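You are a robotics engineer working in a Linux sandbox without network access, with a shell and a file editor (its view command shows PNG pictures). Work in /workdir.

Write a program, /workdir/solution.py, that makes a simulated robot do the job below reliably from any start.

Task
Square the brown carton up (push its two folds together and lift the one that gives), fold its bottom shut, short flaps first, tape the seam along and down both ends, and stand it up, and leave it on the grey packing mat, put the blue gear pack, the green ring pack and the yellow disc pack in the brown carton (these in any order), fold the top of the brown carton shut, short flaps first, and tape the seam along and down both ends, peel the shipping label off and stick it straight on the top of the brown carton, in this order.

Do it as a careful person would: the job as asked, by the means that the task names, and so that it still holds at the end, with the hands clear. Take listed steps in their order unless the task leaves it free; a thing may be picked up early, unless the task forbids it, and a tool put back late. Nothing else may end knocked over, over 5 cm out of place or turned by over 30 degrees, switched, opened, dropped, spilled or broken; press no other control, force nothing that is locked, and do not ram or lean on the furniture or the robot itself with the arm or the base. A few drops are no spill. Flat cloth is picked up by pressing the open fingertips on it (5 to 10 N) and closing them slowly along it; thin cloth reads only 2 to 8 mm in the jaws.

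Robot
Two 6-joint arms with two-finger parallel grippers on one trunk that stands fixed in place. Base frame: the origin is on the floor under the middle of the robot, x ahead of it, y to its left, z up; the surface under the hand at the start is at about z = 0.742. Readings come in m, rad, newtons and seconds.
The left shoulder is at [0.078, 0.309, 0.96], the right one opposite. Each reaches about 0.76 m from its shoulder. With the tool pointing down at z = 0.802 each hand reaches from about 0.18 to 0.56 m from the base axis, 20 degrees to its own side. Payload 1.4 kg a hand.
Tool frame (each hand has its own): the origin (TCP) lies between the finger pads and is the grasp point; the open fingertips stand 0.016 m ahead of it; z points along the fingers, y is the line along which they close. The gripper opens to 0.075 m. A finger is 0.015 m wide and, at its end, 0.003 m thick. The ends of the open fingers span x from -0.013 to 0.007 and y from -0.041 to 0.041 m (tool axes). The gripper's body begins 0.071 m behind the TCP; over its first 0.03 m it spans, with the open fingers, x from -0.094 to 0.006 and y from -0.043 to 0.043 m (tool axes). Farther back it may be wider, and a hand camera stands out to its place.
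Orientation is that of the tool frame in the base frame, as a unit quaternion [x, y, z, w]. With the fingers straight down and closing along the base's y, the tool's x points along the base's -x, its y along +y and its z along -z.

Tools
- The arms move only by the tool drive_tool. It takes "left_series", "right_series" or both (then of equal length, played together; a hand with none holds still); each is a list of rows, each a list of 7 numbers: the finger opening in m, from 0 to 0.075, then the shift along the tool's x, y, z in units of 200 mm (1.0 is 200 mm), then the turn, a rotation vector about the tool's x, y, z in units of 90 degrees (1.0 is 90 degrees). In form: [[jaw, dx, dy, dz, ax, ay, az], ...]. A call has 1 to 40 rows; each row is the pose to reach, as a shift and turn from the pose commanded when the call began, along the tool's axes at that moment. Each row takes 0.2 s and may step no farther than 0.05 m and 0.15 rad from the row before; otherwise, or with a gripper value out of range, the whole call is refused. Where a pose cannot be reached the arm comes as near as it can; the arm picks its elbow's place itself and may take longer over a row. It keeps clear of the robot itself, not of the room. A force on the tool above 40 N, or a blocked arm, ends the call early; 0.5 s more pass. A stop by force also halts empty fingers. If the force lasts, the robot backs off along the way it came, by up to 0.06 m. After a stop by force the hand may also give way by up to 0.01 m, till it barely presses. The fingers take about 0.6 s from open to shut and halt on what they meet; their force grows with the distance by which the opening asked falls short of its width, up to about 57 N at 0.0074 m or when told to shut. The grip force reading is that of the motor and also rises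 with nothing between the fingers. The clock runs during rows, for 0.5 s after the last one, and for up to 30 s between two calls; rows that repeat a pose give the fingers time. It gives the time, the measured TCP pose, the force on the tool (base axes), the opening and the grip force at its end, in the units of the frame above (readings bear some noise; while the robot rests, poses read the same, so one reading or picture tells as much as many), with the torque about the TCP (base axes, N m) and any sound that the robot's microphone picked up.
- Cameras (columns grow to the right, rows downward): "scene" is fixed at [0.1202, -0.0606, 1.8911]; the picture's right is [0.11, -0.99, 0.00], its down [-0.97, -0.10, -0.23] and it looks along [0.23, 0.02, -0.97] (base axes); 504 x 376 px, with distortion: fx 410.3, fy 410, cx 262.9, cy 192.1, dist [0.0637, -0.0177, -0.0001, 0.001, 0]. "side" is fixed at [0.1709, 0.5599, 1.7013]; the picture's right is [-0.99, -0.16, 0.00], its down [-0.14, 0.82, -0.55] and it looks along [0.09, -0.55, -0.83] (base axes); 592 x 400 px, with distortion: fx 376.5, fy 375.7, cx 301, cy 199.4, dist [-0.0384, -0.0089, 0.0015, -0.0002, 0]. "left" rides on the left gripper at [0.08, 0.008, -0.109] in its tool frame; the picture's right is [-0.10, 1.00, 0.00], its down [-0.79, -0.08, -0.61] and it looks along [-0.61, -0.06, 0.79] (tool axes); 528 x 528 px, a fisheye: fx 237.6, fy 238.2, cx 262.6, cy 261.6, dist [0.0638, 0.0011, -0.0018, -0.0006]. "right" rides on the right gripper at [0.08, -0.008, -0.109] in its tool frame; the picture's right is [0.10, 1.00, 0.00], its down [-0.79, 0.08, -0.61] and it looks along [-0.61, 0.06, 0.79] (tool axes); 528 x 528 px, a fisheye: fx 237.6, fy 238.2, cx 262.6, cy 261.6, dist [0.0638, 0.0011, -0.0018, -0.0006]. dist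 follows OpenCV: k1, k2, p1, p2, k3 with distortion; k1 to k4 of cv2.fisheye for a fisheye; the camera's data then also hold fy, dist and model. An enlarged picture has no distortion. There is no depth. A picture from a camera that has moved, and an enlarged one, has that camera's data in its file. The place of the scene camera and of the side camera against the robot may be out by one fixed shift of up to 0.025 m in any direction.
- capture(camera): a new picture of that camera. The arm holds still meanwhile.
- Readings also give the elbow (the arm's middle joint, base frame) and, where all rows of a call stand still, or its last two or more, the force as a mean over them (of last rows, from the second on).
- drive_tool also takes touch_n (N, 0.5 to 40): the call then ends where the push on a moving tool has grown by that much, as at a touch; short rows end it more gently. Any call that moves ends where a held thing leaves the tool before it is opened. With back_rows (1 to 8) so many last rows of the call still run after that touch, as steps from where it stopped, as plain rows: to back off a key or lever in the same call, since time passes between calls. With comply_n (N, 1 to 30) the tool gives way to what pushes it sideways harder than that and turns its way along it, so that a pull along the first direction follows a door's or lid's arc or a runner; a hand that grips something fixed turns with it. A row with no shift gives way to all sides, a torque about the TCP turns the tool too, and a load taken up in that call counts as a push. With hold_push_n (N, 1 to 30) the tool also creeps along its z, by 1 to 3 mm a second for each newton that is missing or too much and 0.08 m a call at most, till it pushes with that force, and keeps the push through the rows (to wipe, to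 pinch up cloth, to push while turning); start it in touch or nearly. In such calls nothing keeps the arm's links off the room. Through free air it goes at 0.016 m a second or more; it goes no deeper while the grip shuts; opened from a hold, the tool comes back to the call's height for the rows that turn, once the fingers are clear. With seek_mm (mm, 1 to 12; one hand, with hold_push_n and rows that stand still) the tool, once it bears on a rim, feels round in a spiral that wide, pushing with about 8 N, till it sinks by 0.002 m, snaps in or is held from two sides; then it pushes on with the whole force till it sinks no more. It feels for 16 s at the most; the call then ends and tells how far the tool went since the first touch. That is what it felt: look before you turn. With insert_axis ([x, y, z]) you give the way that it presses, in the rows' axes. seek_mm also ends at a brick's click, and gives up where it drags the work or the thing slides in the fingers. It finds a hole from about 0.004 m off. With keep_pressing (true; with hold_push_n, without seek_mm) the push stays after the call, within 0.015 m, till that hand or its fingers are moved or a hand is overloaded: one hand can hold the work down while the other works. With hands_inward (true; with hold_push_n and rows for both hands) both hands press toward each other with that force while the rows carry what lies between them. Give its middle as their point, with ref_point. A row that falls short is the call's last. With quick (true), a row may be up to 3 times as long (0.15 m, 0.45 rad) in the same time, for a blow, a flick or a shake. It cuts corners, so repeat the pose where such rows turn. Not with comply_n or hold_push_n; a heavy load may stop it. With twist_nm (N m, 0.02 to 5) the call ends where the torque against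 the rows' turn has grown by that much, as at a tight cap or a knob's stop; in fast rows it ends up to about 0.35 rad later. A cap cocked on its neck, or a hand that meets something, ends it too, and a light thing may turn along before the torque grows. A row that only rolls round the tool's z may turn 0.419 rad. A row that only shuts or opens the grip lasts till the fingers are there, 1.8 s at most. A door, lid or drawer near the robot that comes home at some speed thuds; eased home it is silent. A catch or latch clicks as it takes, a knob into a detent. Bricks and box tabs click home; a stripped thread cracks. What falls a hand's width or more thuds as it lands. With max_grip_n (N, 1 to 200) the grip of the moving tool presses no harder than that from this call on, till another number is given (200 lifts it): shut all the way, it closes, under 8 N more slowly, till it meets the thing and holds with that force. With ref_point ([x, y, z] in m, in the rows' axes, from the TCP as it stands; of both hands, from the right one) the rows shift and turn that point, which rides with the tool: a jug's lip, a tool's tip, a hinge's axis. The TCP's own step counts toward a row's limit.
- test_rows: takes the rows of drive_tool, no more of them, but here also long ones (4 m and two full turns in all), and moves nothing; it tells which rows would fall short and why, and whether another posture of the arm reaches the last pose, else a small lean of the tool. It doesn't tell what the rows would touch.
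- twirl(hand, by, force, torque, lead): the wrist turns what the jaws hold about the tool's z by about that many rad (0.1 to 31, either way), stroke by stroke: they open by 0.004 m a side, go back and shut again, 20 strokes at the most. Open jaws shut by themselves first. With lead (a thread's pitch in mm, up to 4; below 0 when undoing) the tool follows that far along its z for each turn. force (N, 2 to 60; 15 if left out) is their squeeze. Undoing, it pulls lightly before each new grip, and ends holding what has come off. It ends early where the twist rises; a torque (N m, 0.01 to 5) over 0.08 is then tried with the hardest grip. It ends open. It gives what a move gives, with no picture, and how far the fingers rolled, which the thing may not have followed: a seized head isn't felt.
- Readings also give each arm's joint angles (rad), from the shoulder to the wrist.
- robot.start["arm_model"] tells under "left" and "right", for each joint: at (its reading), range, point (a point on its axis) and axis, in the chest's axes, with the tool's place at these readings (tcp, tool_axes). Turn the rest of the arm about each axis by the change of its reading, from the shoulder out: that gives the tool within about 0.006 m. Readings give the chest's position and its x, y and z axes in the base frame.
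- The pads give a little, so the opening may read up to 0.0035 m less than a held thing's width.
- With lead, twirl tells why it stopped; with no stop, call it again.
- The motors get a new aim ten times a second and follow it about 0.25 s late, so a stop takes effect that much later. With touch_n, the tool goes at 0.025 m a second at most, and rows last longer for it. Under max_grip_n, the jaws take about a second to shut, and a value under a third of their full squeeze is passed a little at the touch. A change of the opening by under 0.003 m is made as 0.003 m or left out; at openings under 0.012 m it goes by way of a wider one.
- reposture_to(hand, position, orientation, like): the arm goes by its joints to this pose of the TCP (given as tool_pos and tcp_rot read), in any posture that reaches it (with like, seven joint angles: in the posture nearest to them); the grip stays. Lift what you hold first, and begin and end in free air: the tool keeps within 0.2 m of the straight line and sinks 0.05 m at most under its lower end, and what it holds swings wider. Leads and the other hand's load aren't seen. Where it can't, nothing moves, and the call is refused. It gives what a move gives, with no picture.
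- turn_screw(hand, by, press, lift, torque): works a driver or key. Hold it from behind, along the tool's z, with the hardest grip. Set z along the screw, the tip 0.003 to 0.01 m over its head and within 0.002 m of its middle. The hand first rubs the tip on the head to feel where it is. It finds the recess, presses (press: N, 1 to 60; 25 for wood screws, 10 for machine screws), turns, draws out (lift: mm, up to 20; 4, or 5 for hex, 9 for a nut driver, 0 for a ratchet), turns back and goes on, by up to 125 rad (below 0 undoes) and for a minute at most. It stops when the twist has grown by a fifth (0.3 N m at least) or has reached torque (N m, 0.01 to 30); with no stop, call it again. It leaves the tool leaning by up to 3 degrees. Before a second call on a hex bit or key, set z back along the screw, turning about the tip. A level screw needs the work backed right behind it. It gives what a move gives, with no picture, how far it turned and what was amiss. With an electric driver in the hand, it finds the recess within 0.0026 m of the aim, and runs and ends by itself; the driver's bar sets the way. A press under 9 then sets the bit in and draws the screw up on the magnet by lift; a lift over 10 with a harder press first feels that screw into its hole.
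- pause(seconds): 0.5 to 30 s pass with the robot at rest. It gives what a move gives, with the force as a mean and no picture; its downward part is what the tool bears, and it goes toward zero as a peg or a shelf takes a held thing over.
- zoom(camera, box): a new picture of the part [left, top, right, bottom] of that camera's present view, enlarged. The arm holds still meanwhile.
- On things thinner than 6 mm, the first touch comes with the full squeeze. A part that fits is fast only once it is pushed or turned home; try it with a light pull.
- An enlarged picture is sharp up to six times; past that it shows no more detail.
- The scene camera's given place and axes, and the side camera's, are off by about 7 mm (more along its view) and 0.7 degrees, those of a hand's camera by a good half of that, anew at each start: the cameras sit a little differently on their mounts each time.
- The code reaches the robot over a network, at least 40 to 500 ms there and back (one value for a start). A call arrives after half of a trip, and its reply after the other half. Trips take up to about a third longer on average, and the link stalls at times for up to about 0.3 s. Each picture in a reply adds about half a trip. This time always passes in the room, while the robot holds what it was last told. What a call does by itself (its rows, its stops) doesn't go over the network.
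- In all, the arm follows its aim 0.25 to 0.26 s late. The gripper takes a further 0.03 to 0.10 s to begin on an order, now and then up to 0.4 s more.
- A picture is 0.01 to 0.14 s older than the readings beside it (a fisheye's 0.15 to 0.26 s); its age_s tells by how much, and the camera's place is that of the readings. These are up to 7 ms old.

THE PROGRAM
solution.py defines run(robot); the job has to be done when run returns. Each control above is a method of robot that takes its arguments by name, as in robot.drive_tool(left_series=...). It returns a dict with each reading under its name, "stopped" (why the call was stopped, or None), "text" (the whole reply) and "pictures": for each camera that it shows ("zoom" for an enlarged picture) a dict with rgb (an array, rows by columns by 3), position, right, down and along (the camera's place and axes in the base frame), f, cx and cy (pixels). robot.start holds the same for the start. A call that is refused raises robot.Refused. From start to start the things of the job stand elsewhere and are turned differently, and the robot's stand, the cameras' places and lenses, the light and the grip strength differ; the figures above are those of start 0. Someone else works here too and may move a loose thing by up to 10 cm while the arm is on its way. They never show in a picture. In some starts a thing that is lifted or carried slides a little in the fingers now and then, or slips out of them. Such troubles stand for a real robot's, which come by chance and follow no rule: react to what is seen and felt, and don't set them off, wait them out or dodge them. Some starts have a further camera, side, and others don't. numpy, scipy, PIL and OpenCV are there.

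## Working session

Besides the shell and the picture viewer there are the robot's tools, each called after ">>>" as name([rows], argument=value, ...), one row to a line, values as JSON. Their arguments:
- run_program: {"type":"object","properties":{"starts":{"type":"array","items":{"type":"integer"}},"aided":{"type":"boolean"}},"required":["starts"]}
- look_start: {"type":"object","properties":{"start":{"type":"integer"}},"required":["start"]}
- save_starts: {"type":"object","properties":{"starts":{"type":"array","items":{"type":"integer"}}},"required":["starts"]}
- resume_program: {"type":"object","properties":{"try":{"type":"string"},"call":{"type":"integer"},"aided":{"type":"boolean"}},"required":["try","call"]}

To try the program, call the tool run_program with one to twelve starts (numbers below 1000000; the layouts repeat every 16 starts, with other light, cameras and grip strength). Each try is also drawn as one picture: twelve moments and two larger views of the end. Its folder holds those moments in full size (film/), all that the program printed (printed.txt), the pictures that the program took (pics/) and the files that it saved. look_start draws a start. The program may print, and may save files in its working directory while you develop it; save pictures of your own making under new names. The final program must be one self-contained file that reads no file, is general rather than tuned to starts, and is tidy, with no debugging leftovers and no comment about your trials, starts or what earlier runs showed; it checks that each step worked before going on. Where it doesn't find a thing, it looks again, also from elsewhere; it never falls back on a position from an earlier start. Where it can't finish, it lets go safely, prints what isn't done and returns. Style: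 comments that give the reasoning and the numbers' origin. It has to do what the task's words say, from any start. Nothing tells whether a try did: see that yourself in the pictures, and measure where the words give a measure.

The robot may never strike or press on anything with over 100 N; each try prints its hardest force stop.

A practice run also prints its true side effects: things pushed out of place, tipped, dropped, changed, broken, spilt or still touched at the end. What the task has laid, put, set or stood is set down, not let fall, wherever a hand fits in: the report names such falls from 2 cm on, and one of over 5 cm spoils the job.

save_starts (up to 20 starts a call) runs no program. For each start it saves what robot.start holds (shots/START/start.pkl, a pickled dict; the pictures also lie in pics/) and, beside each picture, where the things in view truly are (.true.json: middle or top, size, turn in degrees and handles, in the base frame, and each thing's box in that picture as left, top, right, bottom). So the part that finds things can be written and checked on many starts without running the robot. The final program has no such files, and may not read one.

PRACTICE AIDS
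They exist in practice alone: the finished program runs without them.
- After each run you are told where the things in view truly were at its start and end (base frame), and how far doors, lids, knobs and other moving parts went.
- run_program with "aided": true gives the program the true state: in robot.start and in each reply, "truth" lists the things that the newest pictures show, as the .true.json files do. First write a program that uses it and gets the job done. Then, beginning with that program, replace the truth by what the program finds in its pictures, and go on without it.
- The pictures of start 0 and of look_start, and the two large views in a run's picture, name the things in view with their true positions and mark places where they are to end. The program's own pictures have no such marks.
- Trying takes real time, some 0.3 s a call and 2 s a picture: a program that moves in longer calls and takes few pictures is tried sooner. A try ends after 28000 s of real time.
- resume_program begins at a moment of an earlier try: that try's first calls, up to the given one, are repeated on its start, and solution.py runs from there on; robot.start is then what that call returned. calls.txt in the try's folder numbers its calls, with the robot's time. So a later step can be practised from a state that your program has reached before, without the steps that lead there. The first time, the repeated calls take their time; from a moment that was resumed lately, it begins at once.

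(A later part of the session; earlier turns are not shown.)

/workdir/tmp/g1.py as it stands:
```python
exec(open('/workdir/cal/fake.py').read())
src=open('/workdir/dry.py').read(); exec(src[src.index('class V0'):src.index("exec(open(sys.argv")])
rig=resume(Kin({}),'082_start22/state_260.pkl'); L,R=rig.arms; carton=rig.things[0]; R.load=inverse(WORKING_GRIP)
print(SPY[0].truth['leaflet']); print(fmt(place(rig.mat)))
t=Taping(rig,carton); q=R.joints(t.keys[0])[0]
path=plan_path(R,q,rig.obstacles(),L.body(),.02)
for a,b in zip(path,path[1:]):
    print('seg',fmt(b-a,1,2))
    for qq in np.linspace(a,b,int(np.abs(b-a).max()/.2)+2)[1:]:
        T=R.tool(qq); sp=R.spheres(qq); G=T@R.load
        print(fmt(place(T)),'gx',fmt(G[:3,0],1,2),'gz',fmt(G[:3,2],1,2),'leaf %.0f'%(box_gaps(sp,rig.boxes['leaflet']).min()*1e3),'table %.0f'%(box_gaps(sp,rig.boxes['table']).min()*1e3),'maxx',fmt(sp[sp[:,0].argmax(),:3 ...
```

```bash
cd /workdir && cat prog/p2_drive.py; cat exp/g1.py; cat exp/h1.py; cat mk2.sh
```

```text
# ---------------------------------------------------------------------------------------------------------
# Driving the arms
# ---------------------------------------------------------------------------------------------------------
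FAR_AWAY = np.array([[9.0, 0, 0, 0]])       # stands for the other arm where that will have made room


def only(good, ways):
    """Puts the ways that aren't good out of reach, so that no plan takes them."""
    return shifted(ways, ~good[:, None, None] * Z * 9)


class Rig:
    """Both arms and the room round them."""

    def __init__(self, robot):
        self.robot = robot
        self.left, self.right = self.arms = Arm("left"), Arm("right")
        self.heard, self.mat, self.rng = [], None, np.random.default_rng(0)
        self.things = []                        # those that rest on the table and have been found
        # The robot's own crossbar and mast, measured in pictures; the rest is added as it is seen.
        self.boxes = {"crossbar": (pose((0.025, 0, 0.828)), vec(0.14, 0.43, 0.034)),
                      "mast": (pose((-0.06, 0, 1.2)), vec(0.045, 0.045, 0.4)),
                      "table": (pose((0.7, 0, MAT_Z - 0.1)), vec(0.6, 1.2, 0.1))}
        self.read(robot.start)
        self.lose_step(self.arms)

    def other(self, arm):
        return self.right if arm is self.left else self.left

    def read(self, reply):
        for arm in self.arms:
            if arm.name + "_tool_pos" in reply:
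                arm.reading = pose(reply[arm.name + "_tool_pos"],
                                   Rotation.from_quat(reply[arm.name + "_tcp_rot"]).as_matrix())
                arm.q = solve(arm.name, arm.reading)[0]     # finer than the rounded joint readings
                arm.gap, arm.force = reply[arm.name + "_finger_gap"], vec(*reply[arm.name + "_ft_force"])
        self.heard += [line for line in reply.get("text", "").splitlines() if line.startswith("heard")]
        return reply

    def hears(self, sound):
        return any(sound in line for line in self.heard)

    def lose_step(self, arms):
        """After a stop the robot commands about the pose where the hand stands."""
        for arm in arms:
            arm.push, arm.lean, arm.in_step = np.zeros(3), np.zeros(6), False
            arm.command, arm.aim = arm.reading, arm.pose

    def regain_step(self, arm):
        """Rows are relative to the last command; naming a pose outright makes that known exactly again."""
        T = arm.reading
        try:
            self.read(self.robot.reposture_to(hand=arm.name, position=place(T).tolist(),
                                              orientation=Rotation.from_matrix(axes(T)).as_quat().tolist()))
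        except self.robot.Refused:
            return
        arm.command, arm.aim, arm.in_step = T, arm.pose, True

    def move(self, ways, pushes=None, step=0.03, rest=0, least=1, **options):
        """Leads each arm of `ways` through its true poses, with equally many for both. `pushes` are the forces
        that the tools exert there (or, given once, at the end). A row covers `step` at most, each stretch has
        `least` rows or more, and `rest` more rows stand still at the end."""
        ways = {arm: list(np.reshape(way, (-1, 4, 4))) for arm, way in ways.items()}
        count = max(map(len, ways.values()))
        forces, commands = {}, {arm: [] for arm in ways}
        for arm in ways:
            push = np.asarray((pushes or {}).get(arm, arm.push), float)
            forces[arm] = push if push.ndim == 2 else np.linspace(arm.push, push, count + 1)[1:]
        for i in range(count):
            twists = [twist_between(arm.aim, way[i]) for arm, way in ways.items()]
            rows = max(least, *(math.ceil(max(norm(t[:3]) / step, norm(t[3:]) / 0.12) - 1e-6) for t in twists))
            for arm, way in ways.items():
                before = arm.joints(arm.aim)[0]
                for share in np.arange(1, rows + 1) / rows:
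                    q = arm.joints(blend(arm.aim, way[i], share))[0]
                    commands[arm].append(arm.command_for(q, arm.push + (forces[arm][i] - arm.push) * share, before))
                    before = q
                arm.aim, arm.push = way[i], forces[arm][i]
        self.send(commands, rest, options)

    def send(self, commands, rest, options):
        """Cuts the commands into rows that the robot takes (0.05 m, 0.15 rad, 40 a call) and plays them."""
        rows = {arm: [arm.command] for arm in commands}
        for poses in zip(*commands.values()):
            twists = [twist_between(rows[arm][-1], T) for arm, T in zip(commands, poses)]
            count = max(1, *(math.ceil(max(norm(t[:3]) / 0.048, norm(t[3:]) / 0.145)) for t in twists))
            for arm, twist in zip(commands, twists):
                rows[arm] += [nudged(rows[arm][-1], twist * k / count) for k in range(1, count + 1)]
        rows = {arm: poses[1:] + poses[-1:] * rest for arm, poses in rows.items()}
        for first in range(0, max(map(len, rows.values())), 40):
            series = {}
            for arm, poses in rows.items():
                steps = inverse(arm.command) @ np.array(poses[first:first + 40])
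                series[arm.name + "_series"] = np.c_[np.full(len(steps), arm.jaw), place(steps) / 0.2,
                                                     to_rotvec(axes(steps)) / (math.pi / 2)].tolist()
                arm.command = poses[first:first + 40][-1]
            try:
                reply = self.read(self.robot.drive_tool(**series, **options))
            except self.robot.Refused as refusal:
                self.lose_step(rows)
                raise Mishap(f"a move was refused ({refusal})")
            self.check_stop(reply, rows)

    def check_stop(self, reply, arms):
        """A row that falls short by little does no harm: the next free move makes the command known again."""
        if reply["stopped"]:
            for arm in arms:
                if "blocked" in reply["stopped"] and norm(arm.push) > 8:
                    arm.most_turn = max(0.9 * arm.most_turn, 0.19)
            self.lose_step(self.arms)
            raise Mishap(f"a move was cut short ({reply['stopped']})")
        if "out of reach" in reply["text"]:
            short = np.array(re.findall(r"short by ([\d.]+) m and ([\d.]+) rad", reply["text"]), float)
            if not len(short) or (short > (0.025, 0.1)).any():
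                self.lose_step(arms)
                raise Mishap("a pose was out of reach")
            for arm in arms:
                arm.in_step &= f"{arm.name} hand out of reach" not in reply["text"]

    def shift(self, arm, by, push=None, **options):
        self.move({arm: shifted(arm.aim, by)}, None if push is None else {arm: push}, **options)

    def set_jaw(self, arm, opening, **options):
        arm.jaw = opening
        self.move({arm: arm.aim}, rest=3, **options)

    def obstacles(self, but=()):
        """The boxes to keep clear of, without those of the things and fixtures named in `but`."""
        return ([box for name, box in self.boxes.items() if name not in but]
                + [box for thing in self.things if thing.name not in but for box in thing.boxes()])

    def freedom(self, arm, tools, gap=None, touched=(), but=(), beside=None, tip=0.02):
        """How well the arm can take each of a stack of tool poses: 1 is amply, under 0 not at all. Ample are
        0.2 rad from a joint's limit, 0.04 m from the other arm (which may be given as the spheres `beside`), and
        0.02 m from the room, less toward the fingertips. Their last `tip` and the load may touch the table
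        and the boxes `touched`."""
        q, room = arm.joints(tools)
        free, able = room / 0.2, room > 0
        spheres = arm.spheres(q[able], gap)
        behind = ((carry(tools[able], TIP)[:, None] - spheres[..., :3]) * tools[able][:, None, :3, 2]).sum(-1)
        behind[:, HAND_SPHERES:] = 1
        ample = np.clip(0.2 * behind, 0.005, 0.02)
        shares = [box_gaps(spheres, box) / ample for box in self.obstacles([*but, "table"])]
        behind[:, ARM_SPHERES:] = -1
        shares += [np.where(behind < tip, 1, box_gaps(spheres, box) / ample)
                   for box in [*touched, self.boxes["table"]]]
        apart = sphere_gap(spheres, self.other(arm).body() if beside is None else beside)
        free[able] = np.min([free[able], np.min(shares, (0, 2)), (apart - 0.01) / 0.03, own_gap(spheres) / 0.015], 0)
        return np.minimum(free, 1)

    def plan(self, arm, what, make, ranges, checks, enough=0.1, **scene):
        """Searches for a good way to do something. `make` turns columns of values from the `ranges` (least, best,
        most; without a best one, all are as good) into a stack of ways, each a few tool poses, and further stacks.
        `checks` names the poses to check, with those arguments of `freedom` in which they differ from `scene`.
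        Gives the best way and what belongs to it, if its freedom is `enough`."""
        low, best, high = np.transpose([r if len(r) == 3 else (r[0], np.mean(r), r[1]) for r in ranges])
        wished = np.array([len(r) == 3 for r in ranges])
        shares = self.rng.uniform(-1, 1, (600, len(best))) * np.linspace(0, 1, 600)[:, None] ** (0.4 * wished)

        def merit():
            return np.where(free > 0, np.sqrt(np.abs(free)), 2 * free) - (shares ** 2 * wished).sum(1) / 8

        for spread in (0.3, 0.25, 0.2, 0.15, 0.1, 0.1, 0.05):
            values = best + shares * np.where(shares < 0, best - low, high - best)
            made = make(*values.T)
            ways = made[0][:, list(checks)]
            q, room = arm.joints(ways)
            steps = twist_between(ways[:, :-1], ways[:, 1:])
            jumps = np.abs(np.diff(q, axis=1)).max(-1) - 6 * norm(steps[..., :3]) - 1.5 * norm(steps[..., 3:])
            free = np.minimum(np.minimum(room.min(1), 0.5 - jumps.max(1, initial=0)) / 0.2, 1)
            # Reach is quick to check and bounds the merit, so only promising ways are checked against the room.
            checked = np.zeros(len(ways), bool)
            while checked.sum() < 240 and not checked[np.argsort(-merit())[:8]].all():
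                some = np.argsort(np.where(checked, np.inf, -merit()))[:40]
                checked[some] = True
                for k, special in enumerate(checks.values()):
                    free[some] = np.minimum(free[some], self.freedom(arm, ways[some, k], **{**scene, **special}))
            top = np.argsort(np.where(checked, -merit(), np.inf))[:8]
            if free[top[0]] > (0.9 if spread > 0.2 else 0.5) and merit()[top[0]] > 0.75 - (0.3 - spread) * 4:
                break
            more = shares[self.rng.choice(top, 200)] + self.rng.normal(0, spread, (200, len(best)))
            shares = np.vstack([shares[top], np.clip(more, -1, 1)])
        explain(self, arm, what, ways[top[0]], free[top[0]], values[top[0]], checks, scene)  #dev
        if free[top[0]] < enough:
            raise Mishap(f"the {arm.name} hand has no room to {what}")
        return [column[top[0]] for column in made]

    def park(self, arm, jaw=None):
        """Out to its own side, clear of the other arm's work."""
        s = MIRROR[arm.name]
        self.travel(arm, pose((0.27, -s * 0.47, 1.03), attitude(-s * 30, 15)), jaw)

    def travel(self, arm, goal, jaw=None, but=(), margin=0.02):
        """Takes the hand to a pose by a free way. `but` names what it need not keep clear of."""
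        if not arm.in_step:
            self.regain_step(arm)
        q, room = arm.joints(goal)
        if room < 0:
            raise Mishap(f"the {arm.name} hand can't reach a pose")
        arm.idle, other = False, self.other(arm)
        if other.idle and sphere_gap(arm.spheres(np.linspace(arm.joints(arm.aim)[0], q, 8)), other.body()).min() < 0.03:
            self.park(other)
        jaw = arm.jaw if jaw is None else jaw
        arm.jaw = max(arm.jaw, jaw)     # planned with the wider of the two openings
        path = plan_path(arm, q, self.obstacles(but), other.body(), margin)
        arm.jaw, way = jaw, []
        for a, b in zip(path, path[1:]):
            way += list(arm.tool(np.linspace(a, b, int(np.abs(b - a).max() / 0.1) + 2)[1:]))
        self.move({arm: way}, {arm: np.zeros(3)}, step=0.04, rest=1)

    def settle(self, arm, T, tolerance=0.001, **options):
        """Goes to a pose in free air and works off what the joints' friction leaves over."""
        self.move({arm: T}, rest=1, **options)
        for _ in range(3):
            miss = carry(T, arm.point) - arm.where()
            if np.abs(miss).max() < tolerance:
                break
            self.shift(arm, 0.7 * miss, rest=1)



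def spied(name, cam='scene'):
    """logs every move made inside the function of that name"""
    owner, key = (globals(), name) if '.' not in name else (None, name.split('.')[1])
    f = globals()[name] if owner else getattr(globals()[name.split('.')[0]], key)
    def g(*a, **k):
        global LEVEL
        old, lv = Rig.move, LEVEL; print('  >', name); spy_moves(None, cam); LEVEL = 3
        try: return f(*a, **k)
        finally: Rig.move = old; LEVEL = lv
    if owner: owner[key] = g
    else: setattr(globals()[name.split('.')[0]], key, g)
class Enough(Exception): pass
def capped(troubles=6, real=3900):
    global back_off
    old, n, oldm = back_off, [0], Rig.move
    def g(rig):
        n[0] += 1
        if n[0] > troubles: raise Enough('troubles')
        old(rig)
    back_off = g
    olde = Job.empty_hands
    def e(s):
        if _time.time() - SPY[0].t0 > real: raise Enough('time')
        olde(s)
    Job.empty_hands = e
def run(robot):
    global LEVEL; LEVEL=1; TRACE[:]=[4,'b','t']; to_file(); STOP[0]=99; capped()
    spied('roll_over')
    spy = Spy(robot)
    try: Job(spy).work()
    except Enough as e: print('END', e)
    except Exception:
        import traceback; print('END', traceback.format_exc()[-600:])
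    print('END real %.0f cpu %.0f'%(_time.time()-SPY[0].t0,_time.process_time()))

def gun_truth(rig):
    t = SPY[0].truth.get('red tape gun'); return 'true %s yaw %.0f tilt %.0f z %s h %s' % (fmt(t['centre']), t['yaw'], t['tilt'], fmt(t['foot_top_z']), fmt(t['handles'][0]))
def gun_line(rig, gun): return 'gun %d %.2f %s yaw %.0f roll %.0f pitch %.0f | %s' % (SPY[0].n, gun.share, fmt(place(gun.pose)), heading(gun.pose[:3, 0]), np.degrees(np.arctan2(*gun.pose[2, 1:3])), np.degrees(np.arcsin(gun.pose[2, 0])), gun_truth(rig))
def recover(job):
    rig, gun = job.rig, job.gun
    def step():
        see_gun(rig, gun); note(gun_line(rig, gun))
        if can_take_gun(rig, gun): return True
        move_gun(rig, gun, job.gun_home, False); note('   moved to', gun_line(rig, gun), fmt([f for f, _ in FREE[-1:]], 1, 2))
    return job.achieve('recover', step, 7)
def drops(job, n):
    rig, gun = job.rig, job.gun; arm = rig.right; rng = np.random.default_rng(int(abs(rig.robot.start['right_tool_pos'][0] * 1e5)))
    rig.park(rig.left); out = []
    for k in range(n + 1):
        ok = recover(job); out.append(ok); mark(job, 'recovered %s' % ok)
        if not ok or k == n or _time.time() - SPY[0].t0 > 1150: break
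        try:
            pick_up(rig, arm, gun, gun.pose @ WORKING_GRIP, HANDLE_OPENING, HANDLE_WIDTH)
            for _ in range(300):
                R = turn(Z, rng.uniform(-110, -40)) @ turn(Y, rng.uniform(0, 90)) @ turn(X, rng.uniform(70, 110)); p = vec(rng.uniform(.38, .5), rng.uniform(-.56, -.48), 0)
                p[2] = height_for(gun, R) + rng.uniform(.02, .08); T = pose(p, R) @ inverse(arm.load)
                if rig.freedom(arm, T[None], OPEN, beside=FAR_AWAY)[0] > .5 and p[0] > rig.mat[0, 3] - .13: break
            rig.travel(arm, T); note('drop', fmt(p)); rig.set_jaw(arm, OPEN)
        except Mishap as e: note('drop failed', e)
        back_off(rig) if arm.gap < .01 else None
        if arm.held:
            gun.pose, gun.share, arm.held = flat_pose(*place(arm.pose @ arm.load)[:2], heading((arm.pose @ arm.load)[:3, 0]), gun.rest_z), 0, None; rig.things.append(gun)
            with contextlib.suppress(Mishap): rig.move({arm: arm.aim @ pose(-.05 * Z)})
            back_off(rig)
    print('END', out)
def run(robot):
    global LEVEL; LEVEL=1; to_file(); STOP[0]=5
    spy = Spy(robot); job = Job(spy)
    try:
        job.work(); note('label', spy.truth['shipping label']['centre'], spy.truth['shipping label']['tilt']); job.look(); drops(job, 3)
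    except Exception:
        import traceback; print('END', traceback.format_exc()[-600:])
    print('END real %.0f'%(_time.time()-SPY[0].t0))
#!/bin/bash
# mk2.sh [exp file]: builds solution.py from prog/ (with the dev part and the experiment if one is given)
cd /workdir
if [ -z "$1" ]; then cat prog/p[0-9]_*.py | grep -v '#dev$' > solution.py; else cat prog/p[0-9]_*.py prog/pz_dev.py "$@" > solution.py; fi
python3 -m py_compile solution.py; date
```

```bash
cd /workdir && ls runs | tail -22; for s in 68 72 78 76 66; do echo "=== $s"; grep -E "^(gun |drop|Trouble|END|   moved|##|label)" runs/106_start$s/log.txt | cut -c1-220 | tail -22; done
```

```text
104_start43
104_start46
105_start50
105_start51
105_start52
105_start53
105_start54
105_start55
105_start58
105_start59
105_start60
105_start61
105_start62
105_start63
106_start65
106_start66
106_start68
106_start69
106_start72
106_start76
106_start78
106_start79
=== 68
gun 163 0.86 [472 -454 790] yaw -107 roll 90 pitch 7 | true [479 -455 787] yaw -107 tilt 90 z [708 865] h [505 -367 759]
Trouble with the step 'recover': the gun wasn't caught.
gun 182 0.93 [492 -471 771] yaw -107 roll 0 pitch -0 | true [495 -472 771] yaw -107 tilt 1 z [739 802] h [505 -378 772]
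   moved to gun 199 0.69 [430 -573 769] yaw 54 roll 0 pitch 0 | true [435 -573 769] yaw 54 tilt 0 z [740 798] h [394 -659 769] [1.00]
gun 201 0.69 [430 -571 769] yaw 54 roll -0 pitch 0 | true [435 -573 769] yaw 54 tilt 0 z [740 798] h [394 -659 769]
drop [487 -541 941]
gun 222 0.91 [499 -541 787] yaw -32 roll 90 pitch 7 | true [504 -543 786] yaw -32 tilt 90 z [706 865] h [426 -495 758]
   moved to gun 239 0.00 [444 -680 836] yaw -18 roll 0 pitch 0 | true [428 -683 769] yaw -16 tilt 0 z [740 798] h [334 -673 769] [1.00]
gun 241 0.79 [422 -681 770] yaw -16 roll 0 pitch 0 | true [428 -683 769] yaw -16 tilt 0 z [740 798] h [334 -673 769]
   moved to gun 259 0.72 [436 -571 769] yaw 50 roll 0 pitch 0 | true [441 -571 769] yaw 50 tilt 0 z [740 798] h [394 -654 769] [1.00]
gun 261 0.79 [435 -569 770] yaw 50 roll 0 pitch 0 | true [441 -571 769] yaw 50 tilt 0 z [740 798] h [394 -654 769]
drop [480 -501 931]
Trouble with the step 'recover': the gun is not to be seen.
Trouble with the step 'recover': the gun is not to be seen.
Trouble with the step 'recover': the gun is not to be seen.
Trouble with the step 'recover': the gun is not to be seen.
Trouble with the step 'recover': the gun is not to be seen.
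Trouble with the step 'recover': the gun is not to be seen.
gun 423 0.61 [848 -299 768] yaw -128 roll 180 pitch -0 | true [458 -534 889] yaw 38 tilt 96 z [729 1050] h [447 -525 983]
Trouble with the step 'recover': the right hand has no room to move the gun.
END [True, True, True, False]
END real 1319
=== 72
gun 196 0.77 [418 -538 789] yaw 9 roll -90 pitch 22 | true [414 -552 789] yaw 8 tilt 90 z [676 903] h [322 -565 772]
   moved to gun 213 0.00 [433 -491 791] yaw -22 roll 0 pitch 0 | true [400 -532 772] yaw -22 tilt 4 z [733 811] h [307 -513 767] [1.00]
gun 215 0.78 [398 -520 770] yaw -23 roll 0 pitch 0 | true [397 -535 769] yaw -24 tilt 0 z [740 798] h [304 -513 769]
   moved to gun 229 0.69 [351 -508 769] yaw 49 roll 0 pitch 0 | true [352 -521 769] yaw 48 tilt 0 z [740 798] h [302 -602 769] [1.00]
gun 231 0.83 [353 -507 770] yaw 48 roll 0 pitch 0 | true [352 -521 769] yaw 48 tilt 0 z [740 798] h [302 -602 769]
drop [458 -480 957]
gun 256 0.82 [590 -689 789] yaw 121 roll -90 pitch 22 | true [584 -706 789] yaw 119 tilt 90 z [676 903] h [630 -787 772]
Trouble with the step 'recover': the right hand has no room to move the gun.
gun 264 0.85 [589 -689 789] yaw 121 roll -90 pitch 21 | true [584 -706 789] yaw 119 tilt 90 z [676 903] h [630 -787 772]
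Trouble with the step 'recover': the right hand has no room to move the gun.
gun 271 0.80 [591 -689 789] yaw 122 roll -90 pitch 22 | true [584 -706 789] yaw 119 tilt 90 z [676 903] h [630 -787 772]
Trouble with the step 'recover': the right hand has no room to move the gun.
gun 278 0.83 [589 -689 789] yaw 121 roll -90 pitch 22 | true [584 -706 789] yaw 119 tilt 90 z [676 903] h [630 -787 772]
Trouble with the step 'recover': the right hand has no room to move the gun.
gun 285 0.78 [589 -690 789] yaw 121 roll -90 pitch 22 | true [584 -706 789] yaw 119 tilt 90 z [676 903] h [630 -787 772]
Trouble with the step 'recover': the right hand has no room to move the gun.
gun 292 0.92 [589 -689 790] yaw 121 roll -90 pitch 21 | true [584 -706 789] yaw 119 tilt 90 z [676 903] h [630 -787 772]
Trouble with the step 'recover': the right hand has no room to move the gun.
gun 305 0.59 [588 -691 789] yaw 120 roll -90 pitch 22 | true [584 -706 789] yaw 119 tilt 90 z [676 903] h [630 -787 772]
Trouble with the step 'recover': the right hand has no room to move the gun.
END [True, True, True, False]
END real 959
=== 78
label [0.527, -0.027, 0.815] 0
gun 118 0.97 [363 -649 770] yaw 10 roll 0 pitch 0 | true [369 -641 769] yaw 10 tilt 0 z [740 798] h [280 -674 769]
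drop [399 -535 949]
gun 138 0.89 [395 -507 772] yaw -62 roll 0 pitch -0 | true [399 -499 771] yaw -62 tilt 1 z [740 803] h [340 -424 772]
   moved to gun 153 0.78 [348 -629 769] yaw 48 roll 0 pitch 0 | true [354 -622 769] yaw 48 tilt 0 z [740 798] h [305 -703 769] [0.99]
gun 155 0.72 [349 -630 769] yaw 48 roll 0 pitch 0 | true [354 -622 769] yaw 48 tilt 0 z [740 798] h [305 -703 769]
drop [383 -545 973]
gun 180 0.52 [139 -776 769] yaw -24 roll 0 pitch 0 | true [163 -812 766] yaw 81 tilt 174 z [721 812] h [131 -901 757]
drop failed the gun wasn't caught
Trouble with the step 'recover': the gun is not to be seen.
gun 226 0.51 [182 -824 769] yaw 90 roll -0 pitch 0 | true [163 -812 766] yaw 81 tilt 174 z [721 812] h [131 -901 757]
Trouble with the step 'recover': the gun is no longer where it was.
gun 248 0.58 [665 -487 768] yaw 4 roll 0 pitch -0 | true [163 -812 766] yaw 81 tilt 174 z [721 812] h [131 -901 757]
Trouble with the step 'recover': the gun is no longer where it was.
gun 270 0.50 [729 -429 769] yaw -172 roll 0 pitch -0 | true [163 -812 766] yaw 81 tilt 174 z [721 812] h [131 -901 757]
Trouble with the step 'recover': the right hand has no room to move the gun.
gun 289 0.48 [769 -436 767] yaw 178 roll -0 pitch 0 | true [163 -812 766] yaw 81 tilt 174 z [721 812] h [131 -901 757]
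Trouble with the step 'recover': the right hand has no room to move the gun.
Trouble with the step 'recover': the gun is not to be seen.
Trouble with the step 'recover': the gun is not to be seen.
END [True, True, True, False]
END real 1160
=== 76
label [0.657, -0.007, 0.815] 0
gun 99 0.83 [471 -592 770] yaw 10 roll 0 pitch 0 | true [469 -591 769] yaw 10 tilt 0 z [740 798] h [380 -624 769]
   moved to gun 114 0.57 [382 -579 769] yaw 51 roll 0 pitch 0 | true [382 -576 769] yaw 50 tilt 0 z [740 798] h [335 -659 769] [1.00]
gun 116 0.80 [384 -578 770] yaw 50 roll 0 pitch 0 | true [382 -576 769] yaw 50 tilt 0 z [740 798] h [335 -659 769]
drop [393 -497 985]
gun 136 0.86 [844 -605 792] yaw -102 roll 90 pitch 7 | true [521 -512 789] yaw -178 tilt 90 z [676 903] h [614 -509 772]
Trouble with the step 'recover': the right hand has no room to move the gun.
gun 143 0.88 [524 -514 789] yaw -178 roll -90 pitch 21 | true [521 -512 789] yaw -178 tilt 90 z [676 903] h [614 -509 772]
Trouble with the step 'recover': the gun wasn't caught.
gun 169 0.85 [523 -519 789] yaw 179 roll -90 pitch 21 | true [521 -516 789] yaw 178 tilt 90 z [676 903] h [614 -519 772]
Trouble with the step 'recover': the gun wasn't caught.
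gun 187 0.67 [856 -460 788] yaw -161 roll -90 pitch 22 | true [521 -520 789] yaw 176 tilt 90 z [676 903] h [614 -527 772]
Trouble with the step 'recover': the right hand has no room to move the gun.
Trouble with the step 'recover': the gun is not to be seen.
gun 218 0.88 [523 -522 789] yaw 176 roll -90 pitch 22 | true [521 -520 789] yaw 176 tilt 90 z [676 903] h [614 -527 772]
Trouble with the step 'recover': the gun wasn't caught.
gun 236 0.81 [525 -527 788] yaw 173 roll -90 pitch 21 | true [520 -524 789] yaw 173 tilt 90 z [676 903] h [613 -536 772]
   moved to gun 254 0.00 [441 -554 794] yaw 180 roll 0 pitch 0 | true [405 -537 769] yaw -168 tilt 0 z [740 798] h [493 -501 769] [0.64]
END [True, False]
END real 674
=== 66
drop [438 -509 962]
gun 213 0.96 [542 -485 771] yaw 104 roll -0 pitch 0 | true [537 -485 771] yaw 104 tilt 0 z [742 800] h [577 -572 771]
   moved to gun 232 0.71 [353 -609 769] yaw 55 roll 0 pitch 0 | true [351 -611 769] yaw 56 tilt 0 z [740 798] h [313 -698 769] [0.84]
gun 234 0.83 [353 -609 770] yaw 56 roll -0 pitch 0 | true [351 -611 769] yaw 56 tilt 0 z [740 798] h [313 -698 769]
drop [441 -543 901]
gun 256 0.93 [409 -628 790] yaw -66 roll 90 pitch 7 | true [406 -630 787] yaw -66 tilt 90 z [708 865] h [369 -547 759]
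   moved to gun 276 0.00 [329 -680 813] yaw -53 roll 0 pitch 0 | true [341 -667 769] yaw -53 tilt 0 z [740 798] h [271 -603 769] [1.00]
gun 278 0.82 [344 -666 770] yaw -54 roll 0 pitch 0 | true [341 -667 769] yaw -53 tilt 0 z [740 798] h [271 -603 769]
   moved to gun 297 0.84 [358 -636 769] yaw 46 roll 0 pitch 0 | true [356 -634 769] yaw 47 tilt 0 z [740 798] h [305 -715 769] [1.00]
gun 299 0.82 [359 -632 769] yaw 47 roll -0 pitch 0 | true [356 -634 769] yaw 47 tilt 0 z [740 798] h [305 -715 769]
drop [392 -521 963]
gun 329 0.52 [749 -475 769] yaw 172 roll -0 pitch 0 | true [345 -546 827] yaw -69 tilt 90 z [671 983] h [327 -500 908]
Trouble with the step 'recover': the right hand has no room to move the gun.
gun 349 0.50 [644 -507 769] yaw 9 roll -0 pitch 0 | true [345 -546 827] yaw -69 tilt 90 z [671 983] h [327 -500 908]
Trouble with the step 'recover': the gun wasn't caught.
Trouble with the step 'recover': the gun is not to be seen.
Trouble with the step 'recover': the gun is not to be seen.
Trouble with the step 'recover': the gun is not to be seen.
Trouble with the step 'recover': the gun is not to be seen.
Trouble with the step 'recover': the gun is not to be seen.
END [True, True, True, False]
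END real 1526
```

```bash
cd /workdir && cat prog/pz_dev.py | cut -c1-220; cat tmp/s10.py; cat tmp/k6.py
```

```text
# ---- development only
import sys, pickle, glob, os, time as _time
np.set_printoptions(precision=4, suppress=True, linewidth=200)
LEVEL = 1; SPY = [None]; STOP = [99]
import builtins
def to_file():
    """everything printed goes to log.txt; troubles are also printed"""
    def p(*a, **k):
        with open('log.txt', 'a') as h: builtins.print(*a, file=h)
        if str(a[0]).startswith(('Trouble', 'Not done', 'The job', 'END')): builtins.print(SPY[0].n, str(a[0])[:150].replace('Trouble with the step ', ''), *a[1:])
    globals()['print'] = p
def note(*a, level=1):
    if level <= LEVEL: print(*a)
class Spy:
    """wraps the robot: keeps truth, prints odd lines"""
    def __init__(s, robot, n=0):
        s.r = robot; s.fake = 0; s.truth = {}; s.start = robot.start; s.Refused = robot.Refused; s.n = n; s.last = robot.start; s.note(robot.start); s.t0 = _time.time(); SPY[0] = s
    def note(s, r):
        for t in r.get('truth') or []: s.truth[t['name']] = t
        if 'time' in r: s.last = r
    def __getattr__(s, k):
        f = getattr(s.r, k)
        def g(**kw):
            s.n += 1; r = f(**kw); s.note(r)
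            extra = [l[:150] for l in r['text'].split('\n') if l and not l.startswith(('time', 'left_', 'right_', 'chest', 'left joints', 'right joints', 'stops so far', 'heard: rip'))]
            if extra and k == 'drive_tool': print('   >>', s.n, extra)
            return r
        return g
def pack_view(v): return dict(lens=v.lens, frame=v.frame, white=v.white, shown=np.packbits(v.shown), fit=v.fit)
def unpack_view(d):
    v = View(d['lens'], d['frame']); v.white = d['white']; v.shown = np.unpackbits(d['shown'])[:v.shown.size].reshape(v.shown.shape); v.fit = d['fit']; return v
def fmt(v, k=1e3, n=0): return '[' + ' '.join('%.*f' % (n, x * k) for x in np.ravel(v)) + ']'
class _P(pickle.Pickler):
    def persistent_id(s, o):
        if isinstance(o, Spy): return ('spy',)
        if isinstance(o, type) and globals().get(o.__name__) is o and o.__name__ in ('Rig', 'Arm', 'Thing', 'Carton', 'Job', 'View'): return ('cls', o.__name__)
class _U(pickle.Unpickler):
    def persistent_load(s, p): return SPY[0] if p[0] == 'spy' else globals()[p[1]]
def dump(o, f):
    with open(f, 'wb') as h: _P(h).dump(o)
def undump(f):
    with open(f, 'rb') as h: return _U(h).load()
def mark(job, name):
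    s = SPY[0]; note('== %s at call %d, t %.0f, real %.0f' % (name, s.n, s.last['time'], _time.time() - s.t0)); sys.stdout.flush()
    if not getattr(s, 'fake', 0): dump((job, s.truth), 'state_%d.pkl' % s.n)
def resume(robot, f):
    s = Spy(robot, int(f.split('_')[-1][:-4])); job, t = undump('/workdir/runs/' + f); s.truth = {**t, **s.truth}; upgrade(job); return job
def to_model(rig): return rig.mat @ pose(-vec(*SPY[0].truth['grey packing mat']['top']))
def angles():
    T = SPY[0].truth; return ' '.join(''.join(w[0] for w in k.split()[2:]) + '=%.0f' % t['now'] for k, t in sorted(T.items(), key=lambda kt: kt[0].split()[::-1]) if k.startswith('brown carton') and 'now' in t)
def peek(rig, what, cam='scene'):
    if LEVEL < 2 or getattr(SPY[0], 'fake', 0): return
    rig.read(rig.robot.capture(camera=cam)); t = SPY[0].truth.get('brown carton')
    if t: print('   peek', what, t['centre'], t['yaw'], t['tilt'], angles())
def report(rig, thing, views, before):
    s = SPY[0]
    if getattr(s, 'fake', 0): return
    dump(dict(views=[pack_view(v) for v in views], thing=thing, before=before, truth=s.truth, mat=rig.mat), 'look_%d.pkl' % s.n)
    note('  saw', s.n, thing.name, '%.2f' % thing.share, fmt(place(thing.pose)), 'yaw %.1f' % heading(thing.pose[:3, 0]), fmt(thing.form, 1), 'moved', fmt(place(thing.pose) - place(before[0])), fmt(np.degrees(twist_betwe
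    t = s.truth.get('brown carton')
    if t and thing.name == 'carton':
        F = thing.pose @ thing.layout(thing.form); p = carry(to_model(rig), vec(*t['centre'])); d = place(F[[0, 2]]) - p; k = norm(d).argmin()
        note('      err', fmt(d[k], n=1), '%.1f' % wrap(thing.yaw - heading(rig.mat[:3, 0]) - t['yaw'], 180), angles())
def true_pose(rig, name, k='centre'):
    t = SPY[0].truth[name]; return to_model(rig) @ pose(vec(*t[k]), turn(Z, t['yaw']))
def watch(rig, *arms, level=2):
    """pictures that don't teach the model, and how each arm stands against its aim"""
    if LEVEL < level or SPY[0].fake: return
    for a in arms: rig.read(rig.robot.capture(camera=a.name))
    print('   watch', SPY[0].n, *(a.name[0] + fmt(a.where() - carry(a.aim, a.point)) + fmt(a.force, 1) for a in arms), angles())
FREE = []
def explain(rig, arm, what, way, free, values, checks, scene):
    FREE.append((free, arm.name[0] + '.' + what))
    if not (LEVEL >= 3 or LEVEL >= 1 and free < 0.3): return
    o = []
    for T, (k, special) in zip(way, checks.items()):
        s = {**scene, **special}; f = rig.freedom(arm, T[None], **s)[0]; q, room = arm.joints(T); sp = arm.spheres(q, s.get('gap')); but = s.get('but', ())
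        if f > free + .1 or f > .9: continue
        d = {n: box_gaps(sp, b) for n, b in rig.boxes.items() if n not in but and n != 'table'}
        d.update({t.name.split()[0] + str(j): box_gaps(sp, b) for t in rig.things if t.name not in but for j, b in enumerate(t.boxes())})
        behind = (carry(T, TIP) - sp[:, :3]) @ T[:3, 2]; behind[HAND_SPHERES:] = 1
        d.update({'T%d' % j: np.where(behind < s.get('tip', .02), 1, box_gaps(sp, b)) for j, b in enumerate([*s.get('touched', ()), rig.boxes['table']])})
        am = np.clip(.2 * behind, .005, .02); n = min(d, key=lambda n: (d[n] / am).min()); i = (d[n] / am).argmin()
        other = s.get('beside'); ap = sphere_gap(sp, rig.other(arm).body() if other is None else other)
        m = np.r_[q - arm.error[:6] - JOINT_LOW, JOINT_HIGH - q + arm.error[:6]]; j = 'reach' if m.min() > room + 1e-6 else 'j%d%s' % (m.argmin() % 6 + 1, '-+'[m.argmin() // 6])
        o.append('%d:%s' % (k, j if abs(room / .2 - f) < 1e-6 else 'arm%.0f#%d' % (ap * 1e3, np.argmin([sphere_gap(x[None], rig.other(arm).body() if other is None else other) for x in sp])) if abs((ap - .01) / .03 - f) <
    print('   plan %s %s %.2f' % (arm.name[0], what, free), '[' + ' '.join('%.0f' % (v * 1e3 if abs(v) < .3 else v) for v in values) + ']', *o)
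def zoom(rig, arm, p, size):
    if SPY[0].fake: return
    v = take_view(rig, arm); px = v.project(p); d = norm(p - place(v.frame)); h = min(max(v.lens['f'] * size / d / 2, 30), 200); px = np.clip(px, h, 527 - h)
    rig.robot.zoom(camera=arm.name, box=[int(px[0] - h), int(px[1] - h), int(px[0] + h), int(px[1] + h)]); return v
TRACE = [0]
def brief(rig):
    t = SPY[0].truth.get('brown carton'); return '%s %.0f t%.0f ' % (fmt(t['centre']), t['yaw'], t['tilt']) + ' '.join(a for a in angles().split() if a[1] in TRACE[1:] or a[1] == 'w' and a[0] == 'r')
def traced(rig, arms, k):
    if not TRACE[0] or SPY[0].fake: return
    if k % TRACE[0] == 0: rig.read(rig.robot.capture(camera='scene'))
    print('    t', SPY[0].n, k, *(a.name[0] + fmt(-a.lag()) + 'F' + fmt(a.push, 1) for a in arms), brief(rig) if k % TRACE[0] == 0 else '')

def upgrade(rig):
    """states saved by earlier versions"""
    if not hasattr(rig, 'tries'): rig.tries = 0
    rig = getattr(rig, 'rig', rig)
    for a in rig.arms:
        if not hasattr(a, 'idle'): a.idle = False
        if not hasattr(a, 'held'): a.held, a.load = None, np.eye(4)
        if not hasattr(a, 'source'): a.source = None
    for t in rig.things:
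        n = new_gun() if t.name == 'gun' else new_pack(t.name.split()[0]) if 'pack' in t.name else new_feeder() if t.name == 'feeder' else Carton()
        for k in ('mass', 'spheres'): setattr(t, k, getattr(n, k))
def taped(rig, t, name, T):
    if not TRACE[0] or SPY[0].fake: return
    a = t.arm; TRACE.append(0); k = TRACE.count(0)
    if k % TRACE[0] == 0: rig.read(rig.robot.capture(camera='scene'))
    print('   ', SPY[0].n, name, fmt(carry(inverse(t.top), carry(T, a.point))[::2]), fmt((a.where() - carry(T, a.point)) @ axes(t.top)), fmt(t.lead @ axes(t.top)), 'rip' * any('rip' in l for l in rig.heard), brief(rig) i
def held(rig, t, angle, miss, lead):
    if not TRACE[0] or SPY[0].fake: return
    print('    h', SPY[0].n, '%.0f' % angle, fmt(-miss @ axes(t.top)), '%.0f' % (lead * 1e3), fmt(rig.left.push, 1), shot(rig) if angle > 50 else '')
def swung(rig, n=1):
    if not TRACE[0] or SPY[0].fake: return
    for k in range(n):
        rig.read(rig.robot.capture(camera='scene')); t = SPY[0].truth['brown carton']; print('   swing', SPY[0].n, fmt(t['centre']), t['yaw'], t['tilt'], *(a.name[0] + fmt(-a.lag()) for a in rig.arms))
def pick(robot, table):
    """resumes from the state whose time is nearest: {time: (file, function)}"""
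    f, g = table[min(table, key=lambda t: abs(t - robot.start['time']))]; job = resume(robot, f); g(job, job.rig); print('cpu %.0f real %.0f' % (_time.process_time(), _time.time() - SPY[0].t0))
def shot(rig, cam='scene'):
    if not SPY[0].fake: rig.read(rig.robot.capture(camera=cam))
    return brief(rig)
def lags(rig): return ' '.join(a.name[0] + fmt(-a.lag()) + 'F' + fmt(a.force, 1) for a in rig.arms)
def spy_moves(rig, cam='scene', only_push=False):
    """prints every move"""
    old = Rig.move
    def move(self, ways, pushes=None, *a, **k):
        old(self, ways, pushes, *a, **k)
        if not only_push or any(norm(a.push) > 0 for a in self.arms): print('    m', SPY[0].n, *(a.name[0] + fmt(a.where()) + fmt(-a.lag()) + 'F' + fmt(a.push, 1) for a in ways), shot(self, cam) if cam else '')
    Rig.move = move
def checked(rig, carton, here, views, merit):
    if SPY[0].fake: return
    dump(dict(views=[pack_view(v) for v in views], thing=carton, before=(carton.pose, carton.form), truth=SPY[0].truth, mat=rig.mat), 'check_%d.pkl' % SPY[0].n)
    note('    check', SPY[0].n, '%.2f %.2f' % (here.share, merit), fmt(place(here.pose) - place(carton.pose)))
SPOIL = [0]
def pinned(rig, carton, wall, angle):
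    if SPY[0].fake: return
    views = [take_view(rig, a) for a in rig.arms[:1 + (angle > 0)]]
    dump(dict(views=[pack_view(v) for v in views], thing=carton, wall=wall, angle=angle, truth=SPY[0].truth, mat=rig.mat), 'pin_%d.pkl' % SPY[0].n)
    print('    pin', SPY[0].n, '%.0f' % angle, fmt(carry(inverse(wall), rig.left.where()), n=1), lags(rig), brief(rig))
    if angle > 0 and SPOIL[0]:
        SPOIL[0] = 0; T = rig.right.aim; rig.move({rig.right: shifted(T, -.06 * Z + .01 * wall[:3, 0])}, {rig.right: 0 * Z}, step=.008); rig.shift(rig.right, .04 * wall[:3, 0]); raise Mishap('spoilt')
def strip_seen(rig, carton, view, contrast, way):
    if SPY[0].fake: contrast[:] = 1; return
    dump(dict(views=[pack_view(view)], thing=carton, truth=SPY[0].truth, mat=rig.mat), 'strip_%d.pkl' % SPY[0].n)
    print('   strip', SPY[0].n, fmt(contrast, 100), fmt(way, 1, 2))
exec(open('/workdir/cal/fake.py').read()); LEVEL=0
for l in map(int,sys.argv[1:]):
    rig=fake_rig(l); job=Job(rig.robot); job.rig=rig; job.carton,job.gun,job.feeder=rig.things[:3]; o=[]; job.packs=rig.things[3:]; job.achieve('room',job.make_room,6); t0=time.time(); FREE.clear()
    g=job.flat_goal(0.2); o.append(fmt(place(g@pose(-X*WIDTH/2))[:2])+'%.0f room %.0f'%(heading(g[:3,0]),job.squaring_room(g)*1e3)); n=len(FREE); o.append(fmt([f for f,_ in FREE[-2:]],1,2))
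    for p in ('bottom up','upright'): o.append(fmt(place(job.goal(p))[:2]))
    print(l,MATS[l],*o,n,'%.1fs'%(time.time()-t0))
# whole job from a given step on the fake: k6.py LEVEL first last layouts
exec(open('/workdir/cal/fake.py').read()); LEVEL=int(sys.argv[1]); first,last=int(sys.argv[2]),int(sys.argv[3])
def mark(job,name): 
    if LEVEL>=0: o.append('%d:'%job.count+fmt([f for f,n in FREE],1,2)); FREE.clear()
_ach=Job.achieve
def achieve(self,what,step,rounds):
    for _ in range(rounds):
        try:
            self.empty_hands()
            if step(): return True
        except Mishap as e: o.append(str(e)); return False
Job.achieve=achieve
_print=print
def print(*a,**k):
    if not str(a[0]).startswith(('Not done','The job')): _print(*a,**k)
for l in (map(int,sys.argv[4:]) if sys.argv[4:] else range(16)):
    t0=time.time(); FREE.clear(); o=[]; rig=fake_rig(l); job=Job(rig.robot); job.rig=rig; job.carton,job.gun,job.feeder,b,g,y=rig.things; job.packs=[g,b,y]; job.gun_home=job.gun.pose; c=job.carton
    def put(g): c.lay(*place(g)[:2],heading(g[:3,0]),True)
    job.count=1; job.achieve('room',job.make_room,6); mark(job,'')
    if first>4: c.form[0]=87; put(job.goal('bottom up'))
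    if first>8: c.form[1:5]=41,102,41,102
    if first>9: c.form[1:5]=90,102,90,102
    if first>11: c.form[5:]=c.form[1:5]; c.form[1:5]=0; put(job.goal('upright'))
    if first>14:
        for p,at in zip(job.packs,((0,.048,.027),(0,-.008,.027),(0,-.008,.056))): p.pose=c.foot@pose(at); job.packed[p]=pose(at)
    if first>18: c.form[1:5]=41,90,41,90
    if first>19: c.form[1:5]=90
    job.count=first; STOP[0]=last+1; job.work()
    print(l,fmt(place(c.pose)),*o,'%.0fs'%(time.time()-t0),flush=True)
```

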